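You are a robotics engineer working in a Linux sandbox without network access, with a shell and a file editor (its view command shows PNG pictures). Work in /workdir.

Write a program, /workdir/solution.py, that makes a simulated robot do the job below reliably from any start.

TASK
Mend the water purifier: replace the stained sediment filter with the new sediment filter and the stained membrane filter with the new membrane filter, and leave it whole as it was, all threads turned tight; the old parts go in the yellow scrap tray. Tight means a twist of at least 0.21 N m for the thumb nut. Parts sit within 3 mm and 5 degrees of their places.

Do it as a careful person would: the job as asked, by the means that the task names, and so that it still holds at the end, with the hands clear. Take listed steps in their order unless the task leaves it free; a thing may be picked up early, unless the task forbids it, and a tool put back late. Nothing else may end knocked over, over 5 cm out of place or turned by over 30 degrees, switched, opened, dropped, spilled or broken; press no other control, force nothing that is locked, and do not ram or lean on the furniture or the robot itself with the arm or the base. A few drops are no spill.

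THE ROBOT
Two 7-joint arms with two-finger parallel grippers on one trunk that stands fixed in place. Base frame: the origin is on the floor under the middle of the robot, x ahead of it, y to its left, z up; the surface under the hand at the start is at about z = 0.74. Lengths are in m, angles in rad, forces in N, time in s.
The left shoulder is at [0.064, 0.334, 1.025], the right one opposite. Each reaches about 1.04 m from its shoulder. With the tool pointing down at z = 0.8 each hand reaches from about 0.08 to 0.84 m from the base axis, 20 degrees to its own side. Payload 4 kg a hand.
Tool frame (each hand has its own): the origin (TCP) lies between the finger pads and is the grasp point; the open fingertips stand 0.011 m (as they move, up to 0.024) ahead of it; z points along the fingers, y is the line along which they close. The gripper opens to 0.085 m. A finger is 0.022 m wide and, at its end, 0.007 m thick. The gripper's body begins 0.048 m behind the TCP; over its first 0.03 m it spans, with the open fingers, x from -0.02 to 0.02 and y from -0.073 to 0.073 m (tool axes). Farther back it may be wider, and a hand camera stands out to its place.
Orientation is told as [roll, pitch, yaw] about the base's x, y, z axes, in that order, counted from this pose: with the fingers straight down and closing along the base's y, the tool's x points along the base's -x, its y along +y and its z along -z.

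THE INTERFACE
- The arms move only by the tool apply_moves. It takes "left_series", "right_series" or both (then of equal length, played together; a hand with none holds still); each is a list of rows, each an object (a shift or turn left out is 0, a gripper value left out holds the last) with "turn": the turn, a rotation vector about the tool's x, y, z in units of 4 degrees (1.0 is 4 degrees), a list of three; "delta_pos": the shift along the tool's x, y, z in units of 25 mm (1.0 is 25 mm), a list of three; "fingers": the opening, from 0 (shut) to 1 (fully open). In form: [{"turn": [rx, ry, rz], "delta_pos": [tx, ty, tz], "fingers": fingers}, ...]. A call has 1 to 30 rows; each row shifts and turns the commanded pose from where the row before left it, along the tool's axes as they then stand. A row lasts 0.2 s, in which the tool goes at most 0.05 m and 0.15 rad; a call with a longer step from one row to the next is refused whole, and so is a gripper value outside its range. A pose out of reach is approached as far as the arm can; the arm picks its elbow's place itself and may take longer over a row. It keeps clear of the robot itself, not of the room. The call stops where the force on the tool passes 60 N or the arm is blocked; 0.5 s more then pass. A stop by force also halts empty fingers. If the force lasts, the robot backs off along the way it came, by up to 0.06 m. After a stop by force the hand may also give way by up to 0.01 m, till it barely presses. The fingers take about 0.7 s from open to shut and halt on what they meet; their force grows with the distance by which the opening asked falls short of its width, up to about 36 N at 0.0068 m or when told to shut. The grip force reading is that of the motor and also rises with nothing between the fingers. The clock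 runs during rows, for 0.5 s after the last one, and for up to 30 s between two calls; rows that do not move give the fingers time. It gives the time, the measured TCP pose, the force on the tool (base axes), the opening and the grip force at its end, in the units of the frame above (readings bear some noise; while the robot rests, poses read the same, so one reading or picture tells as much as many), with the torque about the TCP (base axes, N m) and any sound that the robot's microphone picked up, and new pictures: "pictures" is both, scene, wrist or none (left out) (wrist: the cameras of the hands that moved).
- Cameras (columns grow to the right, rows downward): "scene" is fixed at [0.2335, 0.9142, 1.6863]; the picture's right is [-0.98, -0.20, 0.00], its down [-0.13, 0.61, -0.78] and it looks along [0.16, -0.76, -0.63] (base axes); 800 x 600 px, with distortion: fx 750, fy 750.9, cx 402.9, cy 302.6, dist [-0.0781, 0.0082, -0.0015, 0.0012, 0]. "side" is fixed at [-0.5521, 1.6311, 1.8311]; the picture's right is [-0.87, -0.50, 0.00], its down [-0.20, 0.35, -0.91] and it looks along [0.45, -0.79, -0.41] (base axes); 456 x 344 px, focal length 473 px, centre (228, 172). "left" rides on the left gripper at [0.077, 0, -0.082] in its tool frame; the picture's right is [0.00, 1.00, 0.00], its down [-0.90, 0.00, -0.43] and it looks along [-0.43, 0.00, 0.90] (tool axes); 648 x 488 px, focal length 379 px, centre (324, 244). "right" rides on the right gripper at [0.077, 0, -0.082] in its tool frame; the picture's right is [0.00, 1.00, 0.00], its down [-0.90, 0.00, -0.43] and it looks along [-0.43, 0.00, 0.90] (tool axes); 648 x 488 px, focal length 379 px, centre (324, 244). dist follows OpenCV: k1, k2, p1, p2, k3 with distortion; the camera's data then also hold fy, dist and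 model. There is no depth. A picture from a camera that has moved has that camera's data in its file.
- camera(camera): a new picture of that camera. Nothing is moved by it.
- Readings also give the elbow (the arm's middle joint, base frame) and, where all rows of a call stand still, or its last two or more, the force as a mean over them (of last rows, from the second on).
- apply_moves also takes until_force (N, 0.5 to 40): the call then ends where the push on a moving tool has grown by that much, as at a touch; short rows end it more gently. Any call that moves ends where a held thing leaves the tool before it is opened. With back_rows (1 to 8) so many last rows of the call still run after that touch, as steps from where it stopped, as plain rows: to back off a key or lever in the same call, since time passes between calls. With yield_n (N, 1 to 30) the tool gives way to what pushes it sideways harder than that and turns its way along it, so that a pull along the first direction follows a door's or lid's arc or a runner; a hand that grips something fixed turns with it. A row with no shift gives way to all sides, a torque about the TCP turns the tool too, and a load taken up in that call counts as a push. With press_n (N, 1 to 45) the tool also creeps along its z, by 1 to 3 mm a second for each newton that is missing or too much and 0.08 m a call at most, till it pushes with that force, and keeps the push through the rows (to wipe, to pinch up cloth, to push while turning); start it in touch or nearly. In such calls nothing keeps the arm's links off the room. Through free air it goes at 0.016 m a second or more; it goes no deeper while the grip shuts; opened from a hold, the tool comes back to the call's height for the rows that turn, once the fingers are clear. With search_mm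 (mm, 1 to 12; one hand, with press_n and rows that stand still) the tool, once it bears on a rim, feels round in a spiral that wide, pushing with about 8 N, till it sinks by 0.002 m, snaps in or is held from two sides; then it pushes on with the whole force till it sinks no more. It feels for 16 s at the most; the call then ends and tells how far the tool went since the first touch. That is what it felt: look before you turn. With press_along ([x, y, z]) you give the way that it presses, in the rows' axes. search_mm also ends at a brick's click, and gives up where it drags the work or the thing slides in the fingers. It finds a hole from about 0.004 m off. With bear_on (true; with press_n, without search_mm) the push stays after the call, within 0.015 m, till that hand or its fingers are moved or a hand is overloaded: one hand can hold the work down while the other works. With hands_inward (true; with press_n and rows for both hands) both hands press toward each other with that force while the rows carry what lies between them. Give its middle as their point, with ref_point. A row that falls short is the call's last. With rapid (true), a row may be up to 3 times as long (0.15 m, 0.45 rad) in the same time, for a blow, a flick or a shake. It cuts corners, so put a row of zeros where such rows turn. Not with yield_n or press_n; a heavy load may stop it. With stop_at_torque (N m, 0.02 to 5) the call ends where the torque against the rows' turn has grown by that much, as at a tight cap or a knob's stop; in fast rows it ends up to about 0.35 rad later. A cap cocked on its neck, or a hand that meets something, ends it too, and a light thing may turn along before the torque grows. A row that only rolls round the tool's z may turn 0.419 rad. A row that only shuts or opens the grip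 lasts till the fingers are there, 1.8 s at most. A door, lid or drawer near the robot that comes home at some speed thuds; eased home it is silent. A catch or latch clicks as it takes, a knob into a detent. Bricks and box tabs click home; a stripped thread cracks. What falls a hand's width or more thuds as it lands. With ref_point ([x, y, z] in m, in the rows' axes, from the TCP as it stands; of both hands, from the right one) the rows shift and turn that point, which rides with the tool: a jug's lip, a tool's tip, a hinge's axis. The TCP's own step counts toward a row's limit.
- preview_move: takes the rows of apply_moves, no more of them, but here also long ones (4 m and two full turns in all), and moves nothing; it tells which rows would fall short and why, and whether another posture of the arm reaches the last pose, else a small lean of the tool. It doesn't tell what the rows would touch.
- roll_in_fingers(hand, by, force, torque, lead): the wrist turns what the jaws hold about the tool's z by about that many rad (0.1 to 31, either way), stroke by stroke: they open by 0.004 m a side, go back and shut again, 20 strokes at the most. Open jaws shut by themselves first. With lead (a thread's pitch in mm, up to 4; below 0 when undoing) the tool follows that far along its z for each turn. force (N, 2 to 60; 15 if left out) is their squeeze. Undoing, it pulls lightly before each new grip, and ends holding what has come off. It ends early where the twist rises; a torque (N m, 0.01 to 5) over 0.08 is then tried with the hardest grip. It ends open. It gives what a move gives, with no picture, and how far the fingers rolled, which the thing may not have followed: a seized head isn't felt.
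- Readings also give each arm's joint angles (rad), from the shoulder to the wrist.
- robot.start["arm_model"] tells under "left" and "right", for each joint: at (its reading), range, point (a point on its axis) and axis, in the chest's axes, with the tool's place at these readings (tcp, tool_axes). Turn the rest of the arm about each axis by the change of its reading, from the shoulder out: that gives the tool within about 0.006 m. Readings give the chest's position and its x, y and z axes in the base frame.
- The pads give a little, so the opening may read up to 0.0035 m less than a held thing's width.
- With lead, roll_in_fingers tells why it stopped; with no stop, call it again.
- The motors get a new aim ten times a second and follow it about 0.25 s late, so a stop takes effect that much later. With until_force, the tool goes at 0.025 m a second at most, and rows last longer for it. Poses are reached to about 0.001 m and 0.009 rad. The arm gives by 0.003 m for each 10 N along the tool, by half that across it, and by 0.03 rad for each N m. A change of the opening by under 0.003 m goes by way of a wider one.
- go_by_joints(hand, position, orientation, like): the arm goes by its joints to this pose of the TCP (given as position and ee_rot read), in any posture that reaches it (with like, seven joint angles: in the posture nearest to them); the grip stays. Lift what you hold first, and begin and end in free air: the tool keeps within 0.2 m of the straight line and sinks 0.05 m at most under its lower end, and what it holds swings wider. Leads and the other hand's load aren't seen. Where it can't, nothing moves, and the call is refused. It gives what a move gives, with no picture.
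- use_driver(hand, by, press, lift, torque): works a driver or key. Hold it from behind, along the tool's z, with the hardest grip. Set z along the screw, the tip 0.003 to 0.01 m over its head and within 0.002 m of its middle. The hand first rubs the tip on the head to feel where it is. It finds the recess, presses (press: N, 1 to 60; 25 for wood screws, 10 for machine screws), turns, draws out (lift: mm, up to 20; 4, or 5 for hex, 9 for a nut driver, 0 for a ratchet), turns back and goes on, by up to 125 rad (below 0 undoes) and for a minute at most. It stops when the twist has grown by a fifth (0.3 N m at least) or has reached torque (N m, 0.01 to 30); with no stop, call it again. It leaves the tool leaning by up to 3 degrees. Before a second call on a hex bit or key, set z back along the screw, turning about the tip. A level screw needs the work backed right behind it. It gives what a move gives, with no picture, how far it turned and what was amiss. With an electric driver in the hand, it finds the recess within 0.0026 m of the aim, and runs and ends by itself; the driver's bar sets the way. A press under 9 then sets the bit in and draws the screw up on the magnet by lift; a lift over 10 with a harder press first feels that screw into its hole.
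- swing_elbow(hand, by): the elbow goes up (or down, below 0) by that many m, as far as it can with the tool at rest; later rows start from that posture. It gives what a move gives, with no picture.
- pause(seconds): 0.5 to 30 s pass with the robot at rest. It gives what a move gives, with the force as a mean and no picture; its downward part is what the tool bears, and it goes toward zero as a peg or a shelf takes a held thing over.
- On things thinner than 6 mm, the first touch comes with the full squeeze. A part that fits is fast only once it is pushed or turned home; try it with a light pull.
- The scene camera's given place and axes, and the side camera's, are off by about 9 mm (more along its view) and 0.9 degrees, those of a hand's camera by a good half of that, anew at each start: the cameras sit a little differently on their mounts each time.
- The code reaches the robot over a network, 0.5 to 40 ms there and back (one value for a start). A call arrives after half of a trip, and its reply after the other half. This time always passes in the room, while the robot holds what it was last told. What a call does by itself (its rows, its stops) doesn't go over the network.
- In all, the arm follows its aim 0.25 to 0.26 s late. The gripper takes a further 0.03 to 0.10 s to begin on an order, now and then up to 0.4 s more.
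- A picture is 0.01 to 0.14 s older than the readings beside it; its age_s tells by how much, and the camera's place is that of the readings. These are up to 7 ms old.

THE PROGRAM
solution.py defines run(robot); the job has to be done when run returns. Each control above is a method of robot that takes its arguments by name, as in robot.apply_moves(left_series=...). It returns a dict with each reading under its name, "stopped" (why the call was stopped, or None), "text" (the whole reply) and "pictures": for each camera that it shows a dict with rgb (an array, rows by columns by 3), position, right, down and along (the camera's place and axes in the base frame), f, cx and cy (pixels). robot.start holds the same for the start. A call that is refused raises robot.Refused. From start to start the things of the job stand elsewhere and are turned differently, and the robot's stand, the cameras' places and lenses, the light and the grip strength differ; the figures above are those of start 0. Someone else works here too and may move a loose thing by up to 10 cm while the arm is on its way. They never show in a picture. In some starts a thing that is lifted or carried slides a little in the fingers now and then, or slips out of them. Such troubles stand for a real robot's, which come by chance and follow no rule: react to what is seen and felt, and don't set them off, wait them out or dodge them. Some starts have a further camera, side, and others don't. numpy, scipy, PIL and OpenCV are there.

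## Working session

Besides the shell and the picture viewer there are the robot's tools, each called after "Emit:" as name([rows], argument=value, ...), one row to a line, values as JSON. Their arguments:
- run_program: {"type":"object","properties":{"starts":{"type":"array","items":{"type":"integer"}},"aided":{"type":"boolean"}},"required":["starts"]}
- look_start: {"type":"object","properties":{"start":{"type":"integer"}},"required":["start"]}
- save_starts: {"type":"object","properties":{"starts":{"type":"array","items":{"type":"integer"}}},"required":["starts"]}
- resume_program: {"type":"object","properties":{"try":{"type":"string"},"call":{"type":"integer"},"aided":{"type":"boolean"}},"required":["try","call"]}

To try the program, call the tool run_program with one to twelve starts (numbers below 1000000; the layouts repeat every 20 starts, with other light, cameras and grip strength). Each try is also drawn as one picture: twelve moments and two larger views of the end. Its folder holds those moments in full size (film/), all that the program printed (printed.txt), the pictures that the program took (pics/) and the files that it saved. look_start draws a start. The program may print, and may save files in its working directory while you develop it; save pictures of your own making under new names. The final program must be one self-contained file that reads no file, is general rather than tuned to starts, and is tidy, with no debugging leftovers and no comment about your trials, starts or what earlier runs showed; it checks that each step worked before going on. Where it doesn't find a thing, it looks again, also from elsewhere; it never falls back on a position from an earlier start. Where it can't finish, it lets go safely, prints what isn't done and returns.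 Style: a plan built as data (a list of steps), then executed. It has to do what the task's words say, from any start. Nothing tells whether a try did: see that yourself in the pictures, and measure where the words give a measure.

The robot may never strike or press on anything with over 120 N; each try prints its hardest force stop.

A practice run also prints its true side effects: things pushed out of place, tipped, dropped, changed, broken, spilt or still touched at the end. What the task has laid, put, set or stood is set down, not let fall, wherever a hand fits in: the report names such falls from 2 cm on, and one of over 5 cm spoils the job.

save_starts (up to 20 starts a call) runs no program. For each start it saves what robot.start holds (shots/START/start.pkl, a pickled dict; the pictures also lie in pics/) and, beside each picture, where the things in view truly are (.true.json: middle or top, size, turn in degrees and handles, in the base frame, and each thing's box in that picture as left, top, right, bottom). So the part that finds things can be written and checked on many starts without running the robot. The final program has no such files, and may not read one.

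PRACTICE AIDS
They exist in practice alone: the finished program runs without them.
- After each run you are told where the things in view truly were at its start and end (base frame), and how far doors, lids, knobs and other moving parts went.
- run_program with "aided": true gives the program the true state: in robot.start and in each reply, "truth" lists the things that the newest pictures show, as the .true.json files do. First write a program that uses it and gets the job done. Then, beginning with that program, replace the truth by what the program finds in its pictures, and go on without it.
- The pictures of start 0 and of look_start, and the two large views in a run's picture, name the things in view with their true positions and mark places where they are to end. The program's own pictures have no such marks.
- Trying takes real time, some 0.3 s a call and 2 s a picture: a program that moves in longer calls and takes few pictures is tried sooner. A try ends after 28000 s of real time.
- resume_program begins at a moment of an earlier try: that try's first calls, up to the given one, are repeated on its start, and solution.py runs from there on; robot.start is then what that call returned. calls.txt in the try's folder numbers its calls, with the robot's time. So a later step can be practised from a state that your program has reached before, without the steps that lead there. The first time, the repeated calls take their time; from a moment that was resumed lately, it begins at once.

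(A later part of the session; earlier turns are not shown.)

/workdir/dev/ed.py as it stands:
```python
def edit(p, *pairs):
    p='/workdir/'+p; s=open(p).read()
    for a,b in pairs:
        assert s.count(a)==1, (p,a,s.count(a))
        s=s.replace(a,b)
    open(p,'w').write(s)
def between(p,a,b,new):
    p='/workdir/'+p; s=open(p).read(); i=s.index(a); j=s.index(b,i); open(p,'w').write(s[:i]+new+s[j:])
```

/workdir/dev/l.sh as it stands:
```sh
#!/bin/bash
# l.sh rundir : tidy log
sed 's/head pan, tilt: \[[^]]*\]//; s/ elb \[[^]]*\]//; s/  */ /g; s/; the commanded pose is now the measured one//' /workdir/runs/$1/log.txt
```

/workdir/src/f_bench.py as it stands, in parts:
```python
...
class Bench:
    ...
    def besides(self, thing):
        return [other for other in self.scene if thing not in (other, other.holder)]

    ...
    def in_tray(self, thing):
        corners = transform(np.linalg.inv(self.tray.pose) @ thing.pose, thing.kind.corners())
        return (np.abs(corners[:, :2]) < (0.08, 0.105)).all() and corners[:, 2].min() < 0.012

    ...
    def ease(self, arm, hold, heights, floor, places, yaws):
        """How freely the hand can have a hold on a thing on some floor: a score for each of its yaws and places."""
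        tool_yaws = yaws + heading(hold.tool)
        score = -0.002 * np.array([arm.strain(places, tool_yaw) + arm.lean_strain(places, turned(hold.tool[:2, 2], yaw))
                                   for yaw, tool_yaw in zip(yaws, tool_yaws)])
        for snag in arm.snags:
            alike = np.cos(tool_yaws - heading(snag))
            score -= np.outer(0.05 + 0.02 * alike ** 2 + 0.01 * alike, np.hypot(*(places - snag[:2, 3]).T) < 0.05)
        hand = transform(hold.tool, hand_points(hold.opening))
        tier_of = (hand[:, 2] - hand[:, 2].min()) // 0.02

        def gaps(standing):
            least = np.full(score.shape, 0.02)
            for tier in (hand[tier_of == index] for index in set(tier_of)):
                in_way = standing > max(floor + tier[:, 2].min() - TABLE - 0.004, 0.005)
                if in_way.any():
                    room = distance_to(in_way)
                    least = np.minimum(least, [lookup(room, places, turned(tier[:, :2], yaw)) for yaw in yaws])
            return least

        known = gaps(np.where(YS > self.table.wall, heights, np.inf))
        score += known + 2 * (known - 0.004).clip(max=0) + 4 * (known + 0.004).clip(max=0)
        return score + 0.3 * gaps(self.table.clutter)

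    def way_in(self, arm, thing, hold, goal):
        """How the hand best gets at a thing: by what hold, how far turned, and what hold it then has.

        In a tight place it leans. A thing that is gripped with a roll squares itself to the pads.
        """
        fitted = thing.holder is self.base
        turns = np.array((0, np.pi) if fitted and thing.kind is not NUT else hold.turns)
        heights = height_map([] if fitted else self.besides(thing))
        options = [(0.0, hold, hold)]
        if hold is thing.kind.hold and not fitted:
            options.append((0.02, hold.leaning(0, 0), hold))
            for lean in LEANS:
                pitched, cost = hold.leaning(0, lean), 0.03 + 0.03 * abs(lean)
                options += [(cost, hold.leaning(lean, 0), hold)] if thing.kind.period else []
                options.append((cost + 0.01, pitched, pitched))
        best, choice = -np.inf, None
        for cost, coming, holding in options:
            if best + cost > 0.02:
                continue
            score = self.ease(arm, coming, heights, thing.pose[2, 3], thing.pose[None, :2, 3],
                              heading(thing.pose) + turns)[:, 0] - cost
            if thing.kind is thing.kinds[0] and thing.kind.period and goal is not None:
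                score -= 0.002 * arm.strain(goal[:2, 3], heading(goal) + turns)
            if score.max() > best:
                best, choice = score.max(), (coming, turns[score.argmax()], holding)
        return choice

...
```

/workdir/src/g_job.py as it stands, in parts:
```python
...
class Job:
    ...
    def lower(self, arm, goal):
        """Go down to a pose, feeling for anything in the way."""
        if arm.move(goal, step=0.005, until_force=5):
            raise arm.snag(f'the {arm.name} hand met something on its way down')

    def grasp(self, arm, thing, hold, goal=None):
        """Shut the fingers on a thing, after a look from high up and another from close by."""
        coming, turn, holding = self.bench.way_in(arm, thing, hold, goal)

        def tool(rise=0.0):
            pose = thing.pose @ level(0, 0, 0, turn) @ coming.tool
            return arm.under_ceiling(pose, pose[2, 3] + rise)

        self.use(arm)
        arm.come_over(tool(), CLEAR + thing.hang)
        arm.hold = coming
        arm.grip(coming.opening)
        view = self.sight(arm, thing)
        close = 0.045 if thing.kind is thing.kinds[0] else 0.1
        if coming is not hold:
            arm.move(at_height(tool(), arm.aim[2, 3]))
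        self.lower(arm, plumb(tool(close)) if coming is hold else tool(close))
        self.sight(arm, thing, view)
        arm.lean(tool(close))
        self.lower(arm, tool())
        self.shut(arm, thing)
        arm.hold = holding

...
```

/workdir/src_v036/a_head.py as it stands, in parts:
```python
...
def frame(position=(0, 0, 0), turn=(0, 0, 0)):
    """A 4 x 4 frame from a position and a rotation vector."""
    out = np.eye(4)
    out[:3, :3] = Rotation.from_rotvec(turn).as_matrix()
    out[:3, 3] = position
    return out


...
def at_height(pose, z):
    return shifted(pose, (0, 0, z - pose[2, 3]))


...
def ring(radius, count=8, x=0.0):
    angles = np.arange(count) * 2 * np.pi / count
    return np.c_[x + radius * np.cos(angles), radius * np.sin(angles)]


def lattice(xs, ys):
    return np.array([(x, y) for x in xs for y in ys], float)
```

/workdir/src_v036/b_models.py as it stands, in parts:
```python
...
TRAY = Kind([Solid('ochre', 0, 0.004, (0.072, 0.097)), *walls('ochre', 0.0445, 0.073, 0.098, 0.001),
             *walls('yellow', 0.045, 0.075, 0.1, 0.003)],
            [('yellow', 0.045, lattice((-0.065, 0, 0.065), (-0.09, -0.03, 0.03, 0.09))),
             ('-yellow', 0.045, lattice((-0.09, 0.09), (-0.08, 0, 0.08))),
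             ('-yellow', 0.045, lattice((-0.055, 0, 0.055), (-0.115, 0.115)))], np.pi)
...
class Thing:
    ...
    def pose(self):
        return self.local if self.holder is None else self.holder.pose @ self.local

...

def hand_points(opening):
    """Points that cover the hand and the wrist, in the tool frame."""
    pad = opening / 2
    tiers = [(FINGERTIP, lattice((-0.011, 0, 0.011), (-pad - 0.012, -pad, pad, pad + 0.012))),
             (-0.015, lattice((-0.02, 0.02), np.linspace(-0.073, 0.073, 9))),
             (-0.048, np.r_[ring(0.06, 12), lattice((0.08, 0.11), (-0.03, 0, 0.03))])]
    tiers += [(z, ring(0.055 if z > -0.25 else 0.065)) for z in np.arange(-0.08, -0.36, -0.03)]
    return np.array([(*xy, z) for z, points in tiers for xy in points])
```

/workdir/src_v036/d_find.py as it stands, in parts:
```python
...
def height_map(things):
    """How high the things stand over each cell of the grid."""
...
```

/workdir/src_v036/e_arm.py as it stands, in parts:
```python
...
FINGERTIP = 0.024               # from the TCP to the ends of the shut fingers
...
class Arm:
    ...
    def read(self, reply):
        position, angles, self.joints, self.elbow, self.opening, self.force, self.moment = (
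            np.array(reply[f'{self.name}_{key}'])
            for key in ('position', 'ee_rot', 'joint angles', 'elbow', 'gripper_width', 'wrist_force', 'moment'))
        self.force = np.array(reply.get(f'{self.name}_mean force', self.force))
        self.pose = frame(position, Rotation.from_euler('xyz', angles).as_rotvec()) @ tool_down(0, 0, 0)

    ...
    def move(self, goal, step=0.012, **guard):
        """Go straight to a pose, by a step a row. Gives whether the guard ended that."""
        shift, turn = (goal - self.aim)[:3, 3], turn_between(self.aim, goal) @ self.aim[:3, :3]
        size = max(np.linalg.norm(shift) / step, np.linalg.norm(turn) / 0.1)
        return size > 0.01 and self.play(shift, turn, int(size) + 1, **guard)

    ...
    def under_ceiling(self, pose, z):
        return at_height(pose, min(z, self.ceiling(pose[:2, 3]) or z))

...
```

Emit:
run_program(starts=[7,14,15,5,9,10], aided=true)

```text
start 7: the program ran to its end; ended at 283 s after 146 calls; force stops 0; side effects: wp link1 is still touched; picture: runs/037_start7/film.png
truly, at the start (base frame, m): purifier base middle [0.479, -0.105, 0.829], turned -131.0 degrees; sediment filter middle [0.467, 0.116, 0.816], turned 9.0 degrees; carbon filter middle [0.504, -0.076, 0.846], turned -131.0 degrees; membrane filter middle [0.507, 0.203, 0.816], turned -37.0 degrees; polishing filter middle [0.405, -0.191, 0.846], turned -131.0 degrees; clamp plate middle [0.479, -0.105, 0.912], turned -131.0 degrees; link pipe middle [0.528, -0.047, 0.923], turned -131.0 degrees; link pipe middle [0.429, -0.163, 0.923], turned -131.0 degrees; thumb nut middle [0.583, 0.016, 0.914], turned -131.0 degrees; thumb nut middle [0.375, -0.226, 0.914], turned -131.0 degrees; stained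 sediment filter middle [0.553, -0.018, 0.846], turned -131.0 degrees; stained membrane filter middle [0.454, -0.134, 0.846], turned -131.0 degrees; scrap top [0.425, -0.392, 0.744], turned -92.0 degrees; purifier leaflet middle [0.788, 0.084, 0.873], turned -87.0 degrees; black can cover middle [0.55, 0.305, 0.762], turned -90.0 degrees; yellow scrap tray middle [0.425, -0.392, 0.762], turned -92.0 degrees
truly, at the end (base frame, m): purifier base middle [0.479, -0.105, 0.829], turned -131.0 degrees; sediment filter middle [0.467, 0.116, 0.816], turned 9.0 degrees; carbon filter middle [0.504, -0.076, 0.846], turned -131.0 degrees; membrane filter middle [0.507, 0.203, 0.816], turned -37.0 degrees; polishing filter middle [0.405, -0.191, 0.846], turned -131.0 degrees; clamp plate middle [0.479, -0.105, 0.912], turned -131.0 degrees; link pipe middle [0.398, -0.1, 0.755], turned -131.0 degrees; link pipe middle [0.43, -0.163, 0.923], turned -131.0 degrees; thumb nut middle [0.583, 0.016, 0.914], turned -131.0 degrees; thumb nut middle [0.375, -0.226, 0.914], turned -131.0 degrees; stained sediment filter middle [0.553, -0.018, 0.846], turned -131.0 degrees; stained membrane filter middle [0.454, -0.134, 0.846], turned -131.0 degrees; scrap top [0.425, -0.392, 0.744], turned -92.0 degrees; yellow scrap tray middle [0.425, -0.392, 0.762], turned -92.0 degrees; orange gas can middle [0.41, 0.425, 0.805], turned -90.0 degrees; blue lock grip middle [0.425, 0.29, 0.752], turned -90.0 degrees
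133 on purpose: pushed first pipe
140 put_in: the first pipe is not where it was
158 put_in: the right hand met something on its way down
178 put_in: the right hand met something on its way down
199 put_in: the right hand met something on its way down
219 put_in: the right hand met something on its way down
240 put_in: the right hand met something on its way down
260 put_in: the right hand met something on its way down
273 put_in: the right hand met something on its way down
284 put_in: the right hand met something on its way down

start 14: the program ran to its end; ended at 536 s after 213 calls; force stops 0; side effects: none; picture: runs/037_start14/film.png
truly, at the start (base frame, m): purifier base middle [0.444, -0.081, 0.829], turned -47.0 degrees; sediment filter middle [0.321, 0.194, 0.816], turned 6.0 degrees; carbon filter middle [0.418, -0.053, 0.846], turned -47.0 degrees; membrane filter middle [0.433, 0.149, 0.816], turned -111.0 degrees; polishing filter middle [0.522, -0.164, 0.846], turned -47.0 degrees; clamp plate middle [0.444, -0.081, 0.912], turned -47.0 degrees; link pipe middle [0.392, -0.025, 0.923], turned -47.0 degrees; link pipe middle [0.496, -0.136, 0.923], turned -47.0 degrees; thumb nut middle [0.334, 0.036, 0.914], turned -47.0 degrees; thumb nut middle [0.553, -0.197, 0.914], turned -47.0 degrees; stained sediment filter middle [0.366, 0.003, 0.846], turned -47.0 degrees; stained membrane filter middle [0.47, -0.108, 0.846], turned -47.0 degrees; scrap top [0.425, -0.369, 0.744], turned -107.0 degrees; yellow scrap tray middle [0.425, -0.369, 0.762], turned -107.0 degrees; blue lock grip middle [0.425, 0.29, 0.752], turned -90.0 degrees; black can cover middle [0.55, 0.305, 0.762], turned -90.0 degrees
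truly, at the end (base frame, m): purifier base middle [0.444, -0.081, 0.829], turned -47.0 degrees; sediment filter middle [0.321, 0.194, 0.816], turned 6.0 degrees; carbon filter middle [0.418, -0.053, 0.846], turned -47.0 degrees; membrane filter middle [0.433, 0.149, 0.816], turned -111.0 degrees; polishing filter middle [0.522, -0.164, 0.846], turned -47.0 degrees; clamp plate middle [0.444, -0.081, 0.912], turned -47.0 degrees; link pipe middle [0.56, -0.388, 0.755], turned -109.0 degrees; link pipe middle [0.496, -0.136, 0.923], turned -47.0 degrees; thumb nut middle [0.334, 0.036, 0.914], turned -47.0 degrees; thumb nut middle [0.553, -0.197, 0.914], turned -47.0 degrees; stained sediment filter middle [0.366, 0.003, 0.846], turned -47.0 degrees; stained membrane filter middle [0.47, -0.108, 0.846], turned -47.0 degrees; scrap top [0.449, -0.373, 0.744], turned -109.0 degrees; yellow scrap tray middle [0.449, -0.373, 0.762], turned -109.0 degrees; orange gas can middle [0.41, 0.425, 0.805], turned -90.0 degrees; green battery middle [0.355, 0.36, 0.765], turned -90.0 degrees
139 on purpose: pushed first pipe
146 put_in: the first pipe is not where it was
169 put_in: the fingers did not get hold of the first pipe
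228 put_in: the fingers did not get hold of the first pipe
287 put_in: the fingers did not get hold of the first pipe
346 put_in: the fingers did not get hold of the first pipe
380 put_in: the scrap tray is not where it was
413 put_in: the fingers did not get hold of the first pipe
469 put_in: the fingers did not get hold of the first pipe
536 put_in: the fingers did not get hold of the first pipe

start 15: the program ran to its end; ended at 603 s after 329 calls; force stops 0; side effects: none; picture: runs/037_start15/film.png
truly, at the start (base frame, m): purifier base middle [0.513, -0.142, 0.829], turned -99.0 degrees; sediment filter middle [0.396, 0.141, 0.816], turned -132.0 degrees; carbon filter middle [0.519, -0.104, 0.846], turned -99.0 degrees; membrane filter middle [0.528, 0.111, 0.816], turned 20.0 degrees; polishing filter middle [0.496, -0.254, 0.846], turned -99.0 degrees; clamp plate middle [0.513, -0.142, 0.912], turned -99.0 degrees; link pipe middle [0.524, -0.066, 0.923], turned -99.0 degrees; link pipe middle [0.502, -0.217, 0.923], turned -99.0 degrees; thumb nut middle [0.537, 0.017, 0.914], turned -99.0 degrees; thumb nut middle [0.489, -0.3, 0.914], turned -99.0 degrees; stained sediment filter middle [0.53, -0.029, 0.846], turned -99.0 degrees; stained membrane filter middle [0.507, -0.179, 0.846], turned -99.0 degrees; scrap top [0.375, -0.441, 0.744], turned -94.0 degrees; blue lock grip middle [0.425, 0.24, 0.752], turned -90.0 degrees; yellow scrap tray middle [0.375, -0.441, 0.762], turned -94.0 degrees; black can cover middle [0.55, 0.255, 0.762], turned -90.0 degrees
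truly, at the end (base frame, m): purifier base middle [0.513, -0.142, 0.829], turned -99.0 degrees; sediment filter middle [0.396, 0.141, 0.816], turned -132.0 degrees; carbon filter middle [0.519, -0.104, 0.846], turned -99.0 degrees; membrane filter middle [0.528, 0.111, 0.816], turned 20.0 degrees; polishing filter middle [0.496, -0.254, 0.846], turned -99.0 degrees; clamp plate middle [0.514, -0.141, 0.912], turned -99.0 degrees; link pipe middle [0.622, -0.25, 0.755], turned -105.0 degrees; link pipe middle [0.64, -0.359, 0.755], turned -120.0 degrees; thumb nut middle [0.298, 0.11, 0.749], turned 67.0 degrees; thumb nut middle [0.298, -0.07, 0.749], turned 85.0 degrees; stained sediment filter middle [0.53, -0.029, 0.846], turned -99.0 degrees; stained membrane filter middle [0.507, -0.179, 0.846], turned -99.0 degrees; scrap top [0.375, -0.441, 0.744], turned -94.0 degrees; orange gas can middle [0.41, 0.375, 0.805], turned -90.0 degrees; green battery middle [0.355, 0.31, 0.765], turned -90.0 degrees; gas knob middle [0.315, 0.375, 0.749], turned -20.0 degrees
542 on purpose: pushed clamp plate
549 put_in: the clamp plate is not where it was
603 The purifier is mended.

start 5: the program ran to its end; ended at 655 s after 344 calls; force stops 0; side effects: wp scrap is still touched; picture: runs/037_start5/film.png
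truly, at the start (base frame, m): purifier base middle [0.491, -0.079, 0.829], turned -97.0 degrees; sediment filter middle [0.41, 0.231, 0.816], turned 1.0 degrees; carbon filter middle [0.495, -0.041, 0.846], turned -97.0 degrees; membrane filter middle [0.593, 0.203, 0.816], turned -111.0 degrees; polishing filter middle [0.477, -0.192, 0.846], turned -97.0 degrees; clamp plate middle [0.491, -0.079, 0.912], turned -97.0 degrees; link pipe middle [0.499, -0.003, 0.923], turned -97.0 degrees; link pipe middle [0.482, -0.154, 0.923], turned -97.0 degrees; thumb nut middle [0.509, 0.08, 0.914], turned -97.0 degrees; thumb nut middle [0.472, -0.238, 0.914], turned -97.0 degrees; stained sediment filter middle [0.504, 0.034, 0.846], turned -97.0 degrees; stained membrane filter middle [0.486, -0.116, 0.846], turned -97.0 degrees; scrap top [0.485, -0.368, 0.744], turned -83.0 degrees; yellow scrap tray middle [0.485, -0.368, 0.762], turned -83.0 degrees; black can cover middle [0.55, 0.305, 0.762], turned -90.0 degrees; yellow spark button middle [0.33, 0.295, 0.753], turned -90.0 degrees
truly, at the end (base frame, m): purifier base middle [0.491, -0.079, 0.829], turned -97.0 degrees; sediment filter middle [0.41, 0.231, 0.816], turned 1.0 degrees; carbon filter middle [0.495, -0.041, 0.846], turned -97.0 degrees; membrane filter middle [0.593, 0.203, 0.816], turned -111.0 degrees; polishing filter middle [0.477, -0.192, 0.846], turned -97.0 degrees; clamp plate middle [0.491, -0.079, 0.912], turned -97.0 degrees; link pipe middle [0.499, -0.003, 0.923], turned -97.0 degrees; link pipe middle [0.325, 0.146, 0.755], turned -15.0 degrees; thumb nut middle [0.509, 0.08, 0.914], turned -97.0 degrees; thumb nut middle [0.605, -0.372, 0.749], turned -15.0 degrees; stained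 sediment filter middle [0.504, 0.034, 0.846], turned -97.0 degrees; stained membrane filter middle [0.486, -0.117, 0.846], turned -97.0 degrees; scrap top [0.486, -0.368, 0.744], turned -83.0 degrees; yellow scrap tray middle [0.486, -0.368, 0.762], turned -83.0 degrees; purifier leaflet middle [0.754, -0.119, 0.873], turned -78.0 degrees; orange gas can middle [0.41, 0.425, 0.805], turned -90.0 degrees
311 on purpose: pushed second nut
318 push: the second nut is not where it was
395 on purpose: pushed second nut
400 push: the second nut is not where it was
478 on purpose: pushed second nut
482 screw_on: the second nut is not where it was
533 screw_on: the right hand met something on its way down
556 screw_on: the right hand met something on its way down
578 screw_on: the right hand met something on its way down
608 screw_on: the right hand met something on its way down
633 screw_on: the right hand met something on its way down
655 screw_on: the right hand met something on its way down

start 9: the program ran to its end; ended at 303 s after 139 calls; force stops 0; side effects: none; picture: runs/037_start9/film.png
truly, at the start (base frame, m): purifier base middle [0.413, -0.071, 0.829], turned -59.0 degrees; sediment filter middle [0.354, 0.172, 0.816], turned -88.0 degrees; carbon filter middle [0.393, -0.038, 0.846], turned -59.0 degrees; membrane filter middle [0.46, 0.204, 0.816], turned 21.0 degrees; polishing filter middle [0.473, -0.168, 0.846], turned -59.0 degrees; clamp plate middle [0.413, -0.071, 0.912], turned -59.0 degrees; link pipe middle [0.374, -0.006, 0.923], turned -59.0 degrees; link pipe middle [0.453, -0.135, 0.923], turned -59.0 degrees; thumb nut middle [0.33, 0.066, 0.914], turned -59.0 degrees; thumb nut middle [0.497, -0.207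, 0.914], turned -59.0 degrees; stained sediment filter middle [0.354, 0.027, 0.846], turned -59.0 degrees; stained membrane filter middle [0.433, -0.103, 0.846], turned -59.0 degrees; scrap top [0.488, -0.367, 0.744], turned -102.0 degrees; yellow scrap tray middle [0.488, -0.367, 0.762], turned -102.0 degrees; yellow spark button middle [0.33, 0.295, 0.753], turned -90.0 degrees; blue lock grip middle [0.425, 0.29, 0.752], turned -90.0 degrees
truly, at the end (base frame, m): purifier base middle [0.413, -0.071, 0.829], turned -59.0 degrees; sediment filter middle [0.535, -0.378, 0.82], turned -132.0 degrees; carbon filter middle [0.393, -0.038, 0.846], turned -59.0 degrees; membrane filter middle [0.441, -0.358, 0.82], turned 110.0 degrees; polishing filter middle [0.473, -0.168, 0.846], turned -59.0 degrees; clamp plate middle [0.413, -0.071, 0.912], turned -59.0 degrees; link pipe middle [0.374, -0.006, 0.923], turned -59.0 degrees; link pipe middle [0.453, -0.135, 0.923], turned -59.0 degrees; thumb nut middle [0.33, 0.066, 0.914], turned -59.0 degrees; thumb nut middle [0.497, -0.207, 0.914], turned -59.0 degrees; stained sediment filter middle [0.354, 0.027, 0.846], turned -59.0 degrees; stained membrane filter middle [0.433, -0.103, 0.846], turned -59.0 degrees; orange gas can middle [0.41, 0.425, 0.805], turned -90.0 degrees; green battery middle [0.355, 0.36, 0.765], turned -90.0 degrees; pot support middle [0.333, 0.535, 0.764], turned 0.0 degrees; gas knob middle [0.315, 0.425, 0.749], turned -20.0 degrees
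134 push: the right hand met something on its way down
244 push: the right hand met something on its way down
303 The purifier is mended.

start 10: the program ran to its end; ended at 322 s after 163 calls; force stops 0; side effects: wp link1 is still touched; picture: runs/037_start10/film.png
truly, at the start (base frame, m): purifier base middle [0.528, -0.059, 0.829], turned -123.0 degrees; sediment filter middle [0.373, 0.222, 0.816], turned -87.0 degrees; carbon filter middle [0.549, -0.027, 0.846], turned -123.0 degrees; membrane filter middle [0.333, -0.123, 0.816], turned -177.0 degrees; polishing filter middle [0.465, -0.154, 0.846], turned -123.0 degrees; clamp plate middle [0.528, -0.059, 0.912], turned -123.0 degrees; link pipe middle [0.57, 0.004, 0.923], turned -123.0 degrees; link pipe middle [0.486, -0.123, 0.923], turned -123.0 degrees; thumb nut middle [0.616, 0.074, 0.914], turned -123.0 degrees; thumb nut middle [0.44, -0.193, 0.914], turned -123.0 degrees; stained sediment filter middle [0.591, 0.036, 0.846], turned -123.0 degrees; stained membrane filter middle [0.507, -0.091, 0.846], turned -123.0 degrees; scrap top [0.487, -0.363, 0.744], turned -84.0 degrees; blue lock grip middle [0.425, 0.29, 0.752], turned -90.0 degrees; yellow spark button middle [0.33, 0.295, 0.753], turned -90.0 degrees; black can cover middle [0.55, 0.305, 0.762], turned -90.0 degrees
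truly, at the end (base frame, m): purifier base middle [0.528, -0.059, 0.829], turned -123.0 degrees; sediment filter middle [0.373, 0.222, 0.816], turned -87.0 degrees; carbon filter middle [0.549, -0.027, 0.846], turned -123.0 degrees; membrane filter middle [0.333, -0.123, 0.816], turned -177.0 degrees; polishing filter middle [0.465, -0.154, 0.846], turned -123.0 degrees; clamp plate middle [0.528, -0.059, 0.912], turned -123.0 degrees; link pipe middle [0.57, 0.004, 0.923], turned -123.0 degrees; link pipe middle [0.702, -0.472, 0.756], turned -180.0 degrees; thumb nut middle [0.616, 0.074, 0.914], turned -123.0 degrees; stained sediment filter middle [0.591, 0.036, 0.846], turned -123.0 degrees; stained membrane filter middle [0.507, -0.091, 0.846], turned -123.0 degrees; yellow scrap tray middle [0.487, -0.363, 0.762], turned -84.0 degrees; orange gas can middle [0.41, 0.425, 0.805], turned -90.0 degrees; green battery middle [0.355, 0.36, 0.765], turned -90.0 degrees; pot support middle [0.333, 0.535, 0.764], turned 0.0 degrees; gas knob middle [0.315, 0.425, 0.749], turned -20.0 degrees
132 on purpose: pushed second pipe
141 put_in: the second pipe is not where it was
159 put_in: the right hand met something on its way down
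179 put_in: the right hand met something on its way down
200 put_in: the right hand met something on its way down
220 put_in: the right hand met something on its way down
241 put_in: the right hand met something on its way down
261 put_in: the right hand met something on its way down
291 put_in: the right hand met something on its way down
322 put_in: the right hand met something on its way down
```

```bash
cd /workdir; f() { echo "== $1"; dev/l.sh 037_start$1 | awk -v a=$2 -v b=$3 '$2>a && $2<b' | grep -v "sup 0.[012]\|LOOK\|fit purif" | cut -c1-165; }; f 7 141 200; f 14 147 170; f 5 520 557; f 10 150 180
```

```text
== 7
 63 142.5 r joints [391.8 -96.8 989.9] rot [-0.002, -0.002, -2.291] F [0.4, -0.6, -0.1] M [-0.03, 0.06, 0.01] w 0.0403
 64 143.4 r grip [391.8 -96.9 989.8] rot [-0.002, -0.002, -2.291] F [0.5, -0.1, -0.4] M [0.0, 0.02, 0.02] w 0.0231
 66 144.4 fit first pipe sup 0.54 moved [ 0. 0.9 -0. ] at [395.2 -98.8 740. ] -130.9 err [ 0.2 0.2 -0.5] 0.1 tilt 0
 66 144.4 fit first pipe sup 0.53 moved [-1.7 -7.7 -0. ] at [395.3 -98.7 740. ] -130.9 err [ 0.3 0.3 -0.5] 0.1 tilt 0
 67 146.5 r rows5 [392.3 -95.3 990.4] rot [0.452, 0.007, -2.288] F [0.4, 0.6, 0.2] M [0.0, 0.0, -0.02] w 0.0231
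 68 153.0 r rows30 until_force=5 [392.5 -96.6 843.6] rot [0.454, 0.004, -2.288] F [1.0, -0.5, 0.0] M [0.01, -0.03, 0.0] w 0.0231
 69 154.5 r rows5 until_force=5 [392.3 -96.6 819.9] rot [0.454, 0.004, -2.288] F [-0.6, 0.9, 0.6] M [0.0, -0.01, 0.01] w 0.0231
 71 155.6 fit first pipe sup 0.76 moved [-0.9 -1.5 -0. ] at [ 394.3 -100.3 740. ] -132.4 err [-0.7 -1.3 -0.5] -1.4 tilt 0
 71 155.6 fit first pipe sup 0.45 moved [0.7 0.8 0. ] at [395. -99.5 740. ] -131.3 err [ 0. -0.5 -0.5] -0.3 tilt 0
 72 156.4 r rows1 [392.2 -96.6 820. ] rot [0.452, 0.005, -2.288] F [-1.0, -0.4, 0.3] M [0.0, 0.0, -0.04] w 0.0231
 73 158.3 r rows10 until_force=5 [392.8 -97.6 798.6] rot [0.452, 0.004, -2.288] F [0.9, 0.7, 1.1] M [0.02, 0.02, 0.01] w 0.0231 FORCE
 73 158.3 PRINT put_in: the right hand met something on its way down
 74 160.4 r rows8 [390. -97.9 989.6] rot [0.449, 0.001, -2.293] F [0.0, -0.6, -0.2] M [-0.02, -0.01, 0.02] w 0.0231
 75 162.0 r rows5 [392.3 -97.4 988.5] rot [0.0, -0.003, -2.292] F [-0.6, 0.9, 0.3] M [0.03, -0.03, 0.0] w 0.0231
 75 162.0 WAY first pipe lean [-45. 0. 0.] turn 0.00
 76 163.9 r grip [392.2 -97.4 988.4] rot [0.0, -0.002, -2.292] F [0.0, -0.8, -0.3] M [-0.02, -0.03, 0.0] w 0.0231
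 78 164.9 fit first pipe sup 0.58 moved [ 0.7 1. -0. ] at [395.7 -98.5 740. ] -130.9 err [ 0.7 0.5 -0.5] 0.1 tilt 0
 79 166.7 r rows5 [393.4 -96.4 988.5] rot [0.445, 0.005, -2.286] F [-0.7, 0.3, -0.9] M [0.0, 0.02, -0.05] w 0.0231
 80 173.2 r rows30 until_force=5 [393.4 -97.4 842.3] rot [0.445, 0.003, -2.286] F [0.4, -0.3, 0.4] M [-0.01, -0.01, 0.02] w 0.0231
 81 174.7 r rows5 until_force=5 [394. -97.2 817.6] rot [0.445, 0.003, -2.288] F [0.2, -0.6, -0.3] M [0.01, -0.02, -0.01] w 0.0231
 83 175.7 fit first pipe sup 0.76 moved [-1.6 -2. -0. ] at [ 394.1 -100.5 740. ] -132.4 err [-0.9 -1.5 -0.5] -1.4 tilt 0
 83 175.7 fit first pipe sup 0.53 moved [0.8 0.8 0. ] at [394.8 -99.7 740. ] -131.1 err [-0.2 -0.7 -0.5] -0.1 tilt 0
 84 176.5 r rows1 [393.3 -98. 818.1] rot [0.445, 0.003, -2.286] F [0.5, 2.0, -0.7] M [-0.01, 0.02, 0.03] w 0.0231
 85 178.3 r rows10 until_force=5 [392.8 -99.1 798.6] rot [0.445, 0.003, -2.288] F [0.4, -1.3, 0.2] M [0.0, 0.0, 0.0] w 0.0231 FORCE
 85 178.3 PRINT put_in: the right hand met something on its way down
 86 180.4 r rows8 [393.6 -98.8 991.2] rot [0.451, 0.0, -2.284] F [-0.9, -0.3, 0.2] M [0.0, -0.03, -0.03] w 0.0231
 87 181.9 r rows5 [392.6 -98.7 990.8] rot [-0.002, -0.002, -2.286] F [0.8, 0.0, 0.8] M [-0.02, -0.02, 0.02] w 0.0231
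 87 181.9 WAY first pipe lean [-45. 0. 0.] turn 0.00
 88 183.7 r grip [392.7 -99. 990.6] rot [-0.002, -0.002, -2.288] F [-0.6, 0.2, 0.1] M [-0.03, -0.02, -0.01] w 0.0231
 90 184.8 fit first pipe sup 0.49 moved [ 0.3 1.7 -0. ] at [395.1 -98. 740. ] -131.0 err [-0.9 2. -0.5] 0.0 tilt 0
 90 184.8 fit first pipe sup 0.51 moved [ 1.1 -1. -0. ] at [395.1 -98. 740. ] -130.9 err [-0.9 2. -0.5] 0.1 tilt 0
 91 186.8 r rows5 [392.3 -96.2 990.8] rot [0.445, 0.003, -2.281] F [0.2, -0.2, -0.7] M [0.02, -0.01, 0.01] w 0.0231
 92 193.3 r rows30 until_force=5 [393.3 -98.3 843.8] rot [0.454, 0.0, -2.285] F [-0.2, -0.1, -0.1] M [0.02, 0.0, -0.04] w 0.0231
 93 194.8 r rows5 until_force=5 [393.7 -98. 819.4] rot [0.455, 0.0, -2.285] F [-0.1, 0.3, -0.5] M [0.01, 0.01, 0.01] w 0.0231
 95 195.8 fit first pipe sup 0.51 moved [-0.1 -2.1 -0. ] at [ 395. -100.1 740. ] -131.0 err [-1. -0.1 -0.5] -0.0 tilt 0
 95 195.8 fit first pipe sup 0.51 moved [ 0. 0. -0.] at [ 395. -100.1 740. ] -131.0 err [-1. -0.1 -0.5] -0.0 tilt 0
 96 197.0 r rows1 [394.1 -99.2 819.6] rot [0.454, 0.002, -2.285] F [0.3, 0.5, 0.6] M [0.01, 0.0, 0.02] w 0.0231
 97 198.9 r rows10 until_force=5 [392.7 -98.6 798.2] rot [0.454, 0.002, -2.285] F [-0.5, -0.1, -0.8] M [-0.02, 0.02, 0.0] w 0.0231 FORCE
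 97 198.9 PRINT put_in: the right hand met something on its way down
== 14
 63 147.5 r joints [ 538.7 -380.3 990.2] rot [0.002, 0.002, -1.871] F [0.1, 0.7, -0.1] M [-0.06, -0.02, 0.02] w 0.0403 
 64 148.2 r grip [ 539. -380.5 989.9] rot [0.0, 0.0, -1.871] F [0.6, -0.5, 0.1] M [0.0, 0.06, 0.0] w 0.0403 
 66 149.2 fit scrap tray sup 0.75 moved [0.4 0.2 0. ] at [ 425.2 -368.1 740. ] 73.3 err [ 0.2 0.9 18.5] 0.3 tilt None
 66 149.2 fit first pipe sup 0.55 moved [-1.3 1. -0. ] at [ 537.5 -379.5 740. ] -107.4 err [ 0.5 1.5 -0.5] -0.4 tilt 0
 66 149.2 fit first pipe sup 0.55 moved [-0.5 5.5 -0. ] at [ 537.5 -379.5 740. ] -107.4 err [ 0.5 1.5 -0.5] -0.4 tilt 0
 67 156.2 r rows30 until_force=5 [ 539.2 -381.3 843.1] rot [-0.002, 0.0, -1.871] F [-0.6, 0.0, 0.0] M [-0.02, 0.01, 0.0] w 0.0403 
 68 157.9 r rows6 until_force=5 [ 538.5 -380.2 813.9] rot [0.0, 0.0, -1.872] F [0.2, 0.4, 0.1] M [0.01, -0.01, 0.03] w 0.0403 
 70 158.9 fit scrap tray sup 0.63 moved [ 0.4 -0.1 0. ] at [ 425.2 -368.4 740. ] 73.3 err [ 0.2 0.6 18.5] 0.3 tilt None
 70 158.9 fit first pipe sup 0.69 moved [-0.9 -1.9 0. ] at [ 536.6 -381.5 740. ] -106.9 err [-0.4 -0.5 -0.5] 0.1 tilt 0
 70 158.9 fit first pipe sup 0.68 moved [-0.1 -0.1 0. ] at [ 536.6 -381.5 740. ] -107.1 err [-0.4 -0.5 -0.5] -0.1 tilt 0
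 71 159.9 r rows1 [ 537.1 -382.1 813.7] rot [0.0, 0.0, -1.871] F [0.2, 0.0, -0.2] M [0.0, 0.01, 0.02] w 0.0403 
 72 162.4 r rows10 until_force=5 [ 538. -381.3 768.8] rot [0.0, 0.0, -1.871] F [-0.2, 0.6, 0.1] M [0.0, 0.02, -0.01] w 0.0403 
 73 168.0 r grip [ 537.8 -381.3 769. ] rot [-0.005, 0.0, -1.871] F [-0.1, -0.3, 1.0] M [0.1, 0.16, 0.06] w 0.0191 
 74 168.9 r grip [ 537.9 -381.6 768.9] rot [0.004, 0.0, -1.871] F [0.3, -0.3, -0.6] M [-0.01, 0.01, -0.05] w 0.0401 
 74 168.9 PRINT put_in: the fingers did not get hold of the first pipe
== 5
 281 520.7 r grip [ 604.8 -372.1 988.2] rot [0.002, 0.0, -1.707] F [-0.1, 0.5, -0.2] M [-0.01, 0.0, -0.02] w 0.0437
 283 521.7 fit scrap tray sup 0.62 moved [0.3 0.2 0. ] at [ 485.5 -367.9 740. ] -82.9 err [ 0.5 0.1 18.5] 0.1 tilt None
 283 521.7 fit second nut sup 0.77 moved [ 0.5 0.1 -0. ] at [ 605.2 -372.3 740. ] -82.8 err [ 0.2 -0.3 -0.2] 0.0 tilt 0
 284 528.4 r rows30 until_force=5 [ 604.8 -373.6 840.4] rot [0.0, 0.0, -1.707] F [0.1, 0.4, -0.7] M [-0.02, 0.03, 0.02] w 0.0437
 285 530.2 r rows6 until_force=5 [ 604.6 -372.8 811.9] rot [0.0, 0.0, -1.707] F [0.4, -0.2, -0.5] M [0.0, 0.02, 0.01] w 0.0437
 287 531.2 fit second nut sup 0.68 moved [ 0.4 0.2 -0. ] at [ 605.6 -372. 740. ] -82.8 err [ 0.6 -0. -0.2] 0.0 tilt 0
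 287 531.2 fit second nut sup 0.68 moved [-0.1 -0. -0. ] at [ 605.5 -372.1 740. ] -82.8 err [ 0.5 -0.1 -0.3] 0.0 tilt 0
 288 532.0 r rows1 [ 605.4 -373.3 812.1] rot [0.002, 0.0, -1.707] F [0.1, -0.5, 0.4] M [0.01, 0.01, 0.01] w 0.0437
 289 533.2 r rows10 until_force=5 [ 605.6 -373.2 806.9] rot [0.0, 0.0, -1.707] F [0.1, 0.5, 1.4] M [0.0, 0.05, -0.01] w 0.0437 FORCE
 289 533.2 PRINT screw_on: the right hand met something on its way down
 290 535.3 r rows8 [ 604.6 -373.8 989. ] rot [0.002, 0.0, -1.707] F [0.0, -0.1, -1.5] M [0.0, 0.03, -0.02] w 0.0437
 291 542.0 r joints [ 605.2 -372.2 987.8] rot [-0.002, -0.002, 2.747] F [0.6, 0.1, -0.3] M [0.01, 0.0, 0.0] w 0.0437
 292 542.7 r grip [ 605.2 -372.3 987.7] rot [-0.002, -0.002, 2.747] F [-0.9, -0.3, -0.2] M [0.01, -0.03, 0.0] w 0.0437
 294 543.8 fit scrap tray sup 0.65 moved [-0.3 0.8 0. ] at [ 484.9 -367.3 740. ] -82.9 err [-0.1 0.7 18.5] 0.1 tilt None
 294 543.8 fit second nut sup 0.59 moved [-0.7 -0.3 -0. ] at [ 604.8 -372.4 740. ] -82.8 err [-0.2 -0.4 -0.3] 0.0 tilt 0
 295 550.5 r rows30 until_force=5 [ 604.5 -372.1 840.7] rot [-0.002, -0.002, 2.747] F [-0.1, -0.2, 0.4] M [0.0, 0.04, -0.01] w 0.0437
 296 552.2 r rows6 until_force=5 [ 605.2 -372.3 811.8] rot [-0.002, -0.002, 2.747] F [-0.3, 0.1, -0.5] M [0.03, 0.01, -0.02] w 0.0437
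 298 553.2 fit second nut sup 0.49 moved [ 0.5 0.3 -0. ] at [ 605.3 -372. 740. ] -82.8 err [ 0.3 -0. -0.3] 0.0 tilt 0
 298 553.2 fit second nut sup 0.49 moved [-10.7 4. -0. ] at [ 605.3 -372. 740. ] -82.8 err [ 0.3 -0. -0.3] 0.0 tilt 0
 298 553.2 fit second nut sup 0.49 moved [10.3 -5. -0. ] at [ 605.3 -372. 740. ] -82.8 err [ 0.3 -0. -0.3] 0.0 tilt 0
 298 553.2 fit second nut sup 0.50 moved [-0.1 -0.1 -0. ] at [ 605.2 -372.1 740. ] -82.8 err [ 0.2 -0.1 -0.3] 0.0 tilt 0
 299 554.3 r rows1 [ 605.4 -372.1 812.2] rot [-0.002, -0.002, 2.747] F [0.9, -0.8, 0.0] M [0.01, -0.01, 0.01] w 0.0437
 300 555.5 r rows10 until_force=5 [ 604.5 -372.2 806.8] rot [0.0, -0.002, 2.747] F [-0.8, 0.2, 0.4] M [0.01, 0.0, 0.02] w 0.0437 FORCE
 300 555.5 PRINT screw_on: the right hand met something on its way down
== 10
 72 153.4 r rows30 until_force=5 [ 699.8 -460.2 843.3] rot [0.452, 0.001, -3.122] F [-0.3, 0.5, -0.6] M [0.01, -0.02, 0.01] w 0.0232
 73 155.0 r rows5 until_force=5 [ 699.3 -460.4 819.3] rot [0.452, 0.001, -3.122] F [-0.1, -0.1, 1.2] M [0.02, -0.03, 0.0] w 0.0232
 75 156.0 fit second pipe sup 0.56 moved [ 0. -1.7 0. ] at [ 699.4 -465.6 740. ] 178.6 err [-0.6 1.4 -0.5] -1.4 tilt 0
 75 156.0 fit second pipe sup 0.66 moved [-0. -0.6 -0. ] at [ 699.4 -466.2 740. ] 179.6 err [-0.6 0.8 -0.5] -0.4 tilt 0
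 76 156.9 r rows1 [ 698.8 -462.4 819.6] rot [0.452, 0.002, 3.134] F [-0.2, -0.1, 0.7] M [0.02, 0.03, -0.03] w 0.0232
 77 158.9 r rows10 until_force=5 [ 699.2 -462.7 797.7] rot [0.452, 0.002, 3.133] F [-1.7, -0.2, 1.2] M [0.01, -0.01, 0.01] w 0.0232 FORCE
 77 158.9 PRINT put_in: the right hand met something on its way down
 78 161.0 r rows8 [ 699.4 -462.9 989.5] rot [0.452, 0.003, 3.134] F [-1.2, -0.4, -0.4] M [0.01, 0.0, 0.01] w 0.0232
 79 162.5 r rows5 [ 699. -411.7 990. ] rot [0.0, 0.005, 3.136] F [-0.5, 0.1, -0.4] M [0.02, 0.02, -0.03] w 0.0232
 79 162.5 WAY second pipe lean [-45. 0. 0.] turn 0.00
 80 164.4 r grip [ 698.9 -412. 989.8] rot [0.0, 0.005, 3.136] F [0.1, -0.8, -0.5] M [0.0, -0.02, 0.01] w 0.0232
 82 165.5 fit scrap tray sup 0.57 moved [-0.7 0.7 0. ] at [ 485.1 -361.7 740. ] -84.4 err [-1.9 1.3 18.5] -0.4 tilt None
 82 165.5 fit second pipe sup 0.54 moved [ 0.4 1.2 -0. ] at [ 699.8 -465. 740. ] -178.9 err [-1.2 2. -0.5] 1.1 tilt 0
 82 165.5 fit second pipe sup 0.54 moved [ 5.8 1.1 -0. ] at [ 699.8 -464.9 740. ] -178.9 err [-1.2 2.1 -0.5] 1.1 tilt 0
 82 165.5 fit second pipe sup 0.30 moved [ 3.4 -7.4 -0. ] at [ 718.4 -467.4 740. ] 179.8 err [17.4 -0.4 -0.5] -0.2 tilt 0
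 83 167.5 r rows5 [ 699.7 -462.4 989.9] rot [0.447, 0.003, -3.121] F [0.2, -0.8, -0.2] M [0.05, 0.01, -0.03] w 0.0232
 84 174.0 r rows30 until_force=5 [ 700.2 -462.8 842.5] rot [0.447, 0.003, -3.121] F [-0.6, 0.0, -0.1] M [0.0, 0.01, -0.03] w 0.0232
 85 175.5 r rows5 until_force=5 [ 699.8 -462.5 818.2] rot [0.447, 0.003, -3.121] F [-0.3, -0.2, -0.4] M [-0.03, -0.03, 0.01] w 0.0232
 87 176.6 fit second pipe sup 0.57 moved [ 0.2 -1.8 -0. ] at [ 699.9 -466.8 740. ] 179.2 err [-1.1 0.2 -0.5] -0.8 tilt 0
 87 176.6 fit second pipe sup 0.60 moved [ 0. -0.3 -0. ] at [ 699.9 -467.1 740. ] 179.8 err [-1.1 -0.1 -0.5] -0.2 tilt 0
 88 177.5 r rows1 [ 700. -464. 818.7] rot [0.449, -0.003, -3.14] F [-0.8, -0.2, 1.1] M [0.0, 0.01, 0.02] w 0.0232
 89 179.3 r rows10 until_force=5 [ 699.7 -465.2 798.4] rot [0.449, -0.003, -3.142] F [-0.3, -0.5, 0.0] M [0.02, -0.04, -0.01] w 0.0232 FORCE
 89 179.3 PRINT put_in: the right hand met something on its way down
```

View /workdir/runs/037_start7/film.png

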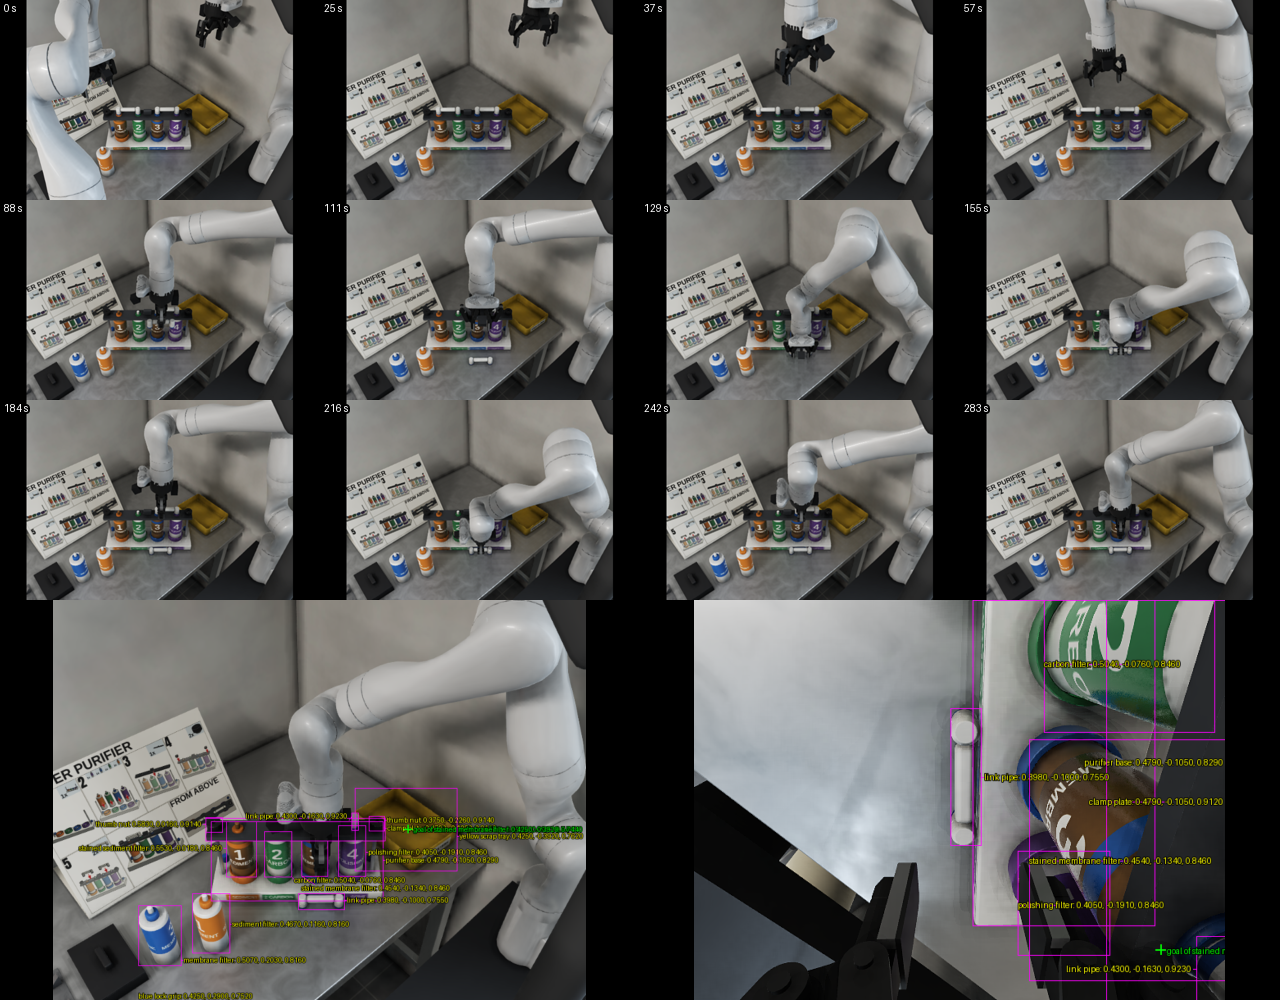

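```bash
cd /workdir; python3 - <<'E'
exec(open('dev/ed.py').read())
between('src/b_models.py', "def hand_points(opening):", "    tiers += [(z, ring(0.055", '''def hand_points(opening):
    """Points that cover the hand, the space between its fingers, its camera and the wrist, in the tool frame."""
    pad, sheet = opening / 2, lattice((-1, 0, 1), np.linspace(-1, 1, 7))
    tiers = [(FINGERTIP, sheet * (0.011, pad + 0.008)), (-0.004, sheet * (0.012, pad + 0.012)),
             (-0.02, sheet * (0.016, pad + 0.035)), (-0.045, sheet * (0.02, pad / 3 + 0.06)),
             (-0.055, np.r_[ring(0.055, 12), lattice((0.08, 0.11), (-0.03, 0, 0.03))])]
''')
edit('src/f_bench.py', ("tier_of = (hand[:, 2] - hand[:, 2].min()) // 0.02", "tier_of = np.sqrt(hand[:, 2] - hand[:, 2].min()) // 0.03"),
("""        heights = height_map([] if fitted else self.besides(thing))
""", """        heights = height_map([] if fitted else self.besides(thing))
        if not self.in_tray(thing):
            heights = np.maximum(heights, TRAY.top * (height_map([self.tray]) > 0))
"""))
edit('src/g_job.py', ("""            return arm.under_ceiling(pose, pose[2, 3] + rise)
""", """            return arm.under_ceiling(pose, pose[2, 3] + rise) if coming is hold else pose @ frame((0, 0, -rise))
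"""), ("arm.move(at_height(tool(), arm.aim[2, 3]))\n        self.lower(arm, plumb", "arm.move(at_height(tool(close), arm.aim[2, 3]))\n        self.lower(arm, plumb"))
E
cat dev/t37.py; grep -h "slipped\|not where" runs/0[23]*/printed.txt | sed 's/^[0-9]* //' | sort | uniq -c | sort -rn | head -30; ls -d runs/* | cut -c6-8 | uniq -c | tr '\n' ' '
export OMP_NUM_THREADS=1; (timeout 560 python3 dev/t40.py 0 > /tmp/a 2>&1 & timeout 560 python3 dev/t40.py 1 > /tmp/b 2>&1; wait); cat /tmp/a /tmp/b
```

```text
exec(open('/workdir/dev/t23.py').read().split("if __name__")[0])
ims=[]
for r in sorted(glob.glob('/workdir/runs/032_*'))+sorted(glob.glob('/workdir/runs/027_*')):
    r=r.split('/')[-1]; B,arms=load(r,1); tb=B.table; J=Job.__new__(Job); J.arms=arms; J.bench=B; plate=B.things['clamp plate']; hands=[]; out=[]
    for n in ('first pipe','second pipe','first nut','second nut','clamp plate','stained sediment filter','stained membrane filter'):
        t=B.things[n]; arm=J.arm_at(t,t.pose) if 'stained' not in n else arms[0]; t.holder=arm; arm.hold=t.kind.hold; t.local=np.linalg.inv(arm.hold.tool)
        taken=[Thing('room',[PLATE],None,B.free_spot(plate,arms[:1]))] if plate.holder is B.base else []
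        sp=B.free_spot(t,[arm],taken) if 'stained' not in n else B.scrap_spot(t,arm); t.put(sp)
        h=transform(sp@arm.hold.tool,hand_points(arm.hold.opening)); out.append(round((h[:,1].min()-tb.wall)*1000))
    print(r,out,flush=True)
    H=height_map([t for t in B.scene if t is not B.tray]); HT=height_map([B.tray])
    im=np.zeros(H.shape+(3,),'uint8')+60; im[tb.bare]=(200,200,200); im[tb.clutter>0]=(200,120,60); im[:,YS<tb.wall]=(255,0,0); im[HT>0]=(220,220,0); im[H>0]=(0,0,255)
    im=im[::-1,::-1][:-30, 50:-25].copy(); cv2.putText(im,r,(5,15),0,.5,(255,255,255)); ims.append(im)
save(ims,5)
     22 lay_aside: the first pipe is not where it was set down
     14 put_in: the first pipe is not where it was
     14 drop: the new sediment filter is not where it was
      8 drop: the first nut is not where it was
      7 put_in: the second pipe is not where it was
      5 unscrew: the purifier is not where it was
      5 in tip: the second nut is not where it was set down
      5 drop: the first pipe is not where it was
      3 scrap: the new membrane filter is not where it was
      3 put_in: the purifier is not where it was
      3 in tip: the first pipe is not where it was set down
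      2 screw_on: the second nut is not where it was
      2 screw_on: the first nut is not where it was
      2 scrap: the scrap tray is not where it was
      2 push: the second nut is not where it was
      2 lay_aside: the purifier is not where it was
      2 lay_aside: the first pipe slipped out of the fingers
      2 drop: the first pipe is not where it was set down
      1 screw_on: the second pipe is not where it was
      1 scrap: the stained sediment filter is not where it was set down
      1 scrap: the stained membrane filter is not where it was set down
      1 scrap: the second pipe is not where it was
      1 scrap: the clamp plate is not where it was
      1 put_in: the second pipe slipped out of the fingers
      1 put_in: the scrap tray is not where it was
      1 put_in: the clamp plate is not where it was
      1 lay_aside: the second nut is not where it was
      1 lay_aside: the first pipe is not where it was
      1 in tip: the clamp plate is not where it was set down
      1 drop: the clamp plate slipped out of the fingers
      1 002       1 003       1 004       1 005       1 006       1 007       1 008       1 009       1 010       1 011      10 012      10 013       3 014       1 015       1 016       1 017       1 018       1 019       1 020       1 021      12 022       2 023       3 024       3 025       8 026       8 027       1 028       1 029       4 030      11 031      12 032       8 033       1 034       1 035      12 036       6 037 032_start104 no arm can lift the second nut at [ 0.3 -0.3]
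032_start104 second pipe 3 plain -3 chosen -3 lean 0.00  gap 4
027_start43 second nut 1 plain -7 chosen -7 lean 0.00  gap 7
027_start54 no arm can lift the clamp plate at [ 0.8 -0.4]
027_start59 first nut 1 plain -6 chosen -6 lean 0.00  gap 9
199 bad before 6 bad now 3 tight 6
032_start108 first nut 3 plain -3 chosen -3 lean 0.00  gap 9
027_start58 second nut 1 plain -3 chosen -3 lean 0.00  gap 11
027_start60 no arm can lift the second nut at [ 0.8 -0.4]
027_start60 no arm can lift the second nut at [ 0.8 -0.5]
027_start60 no arm can lift the second nut at [ 0.8 -0.5]
207 bad before 6 bad now 2 tight 5
```

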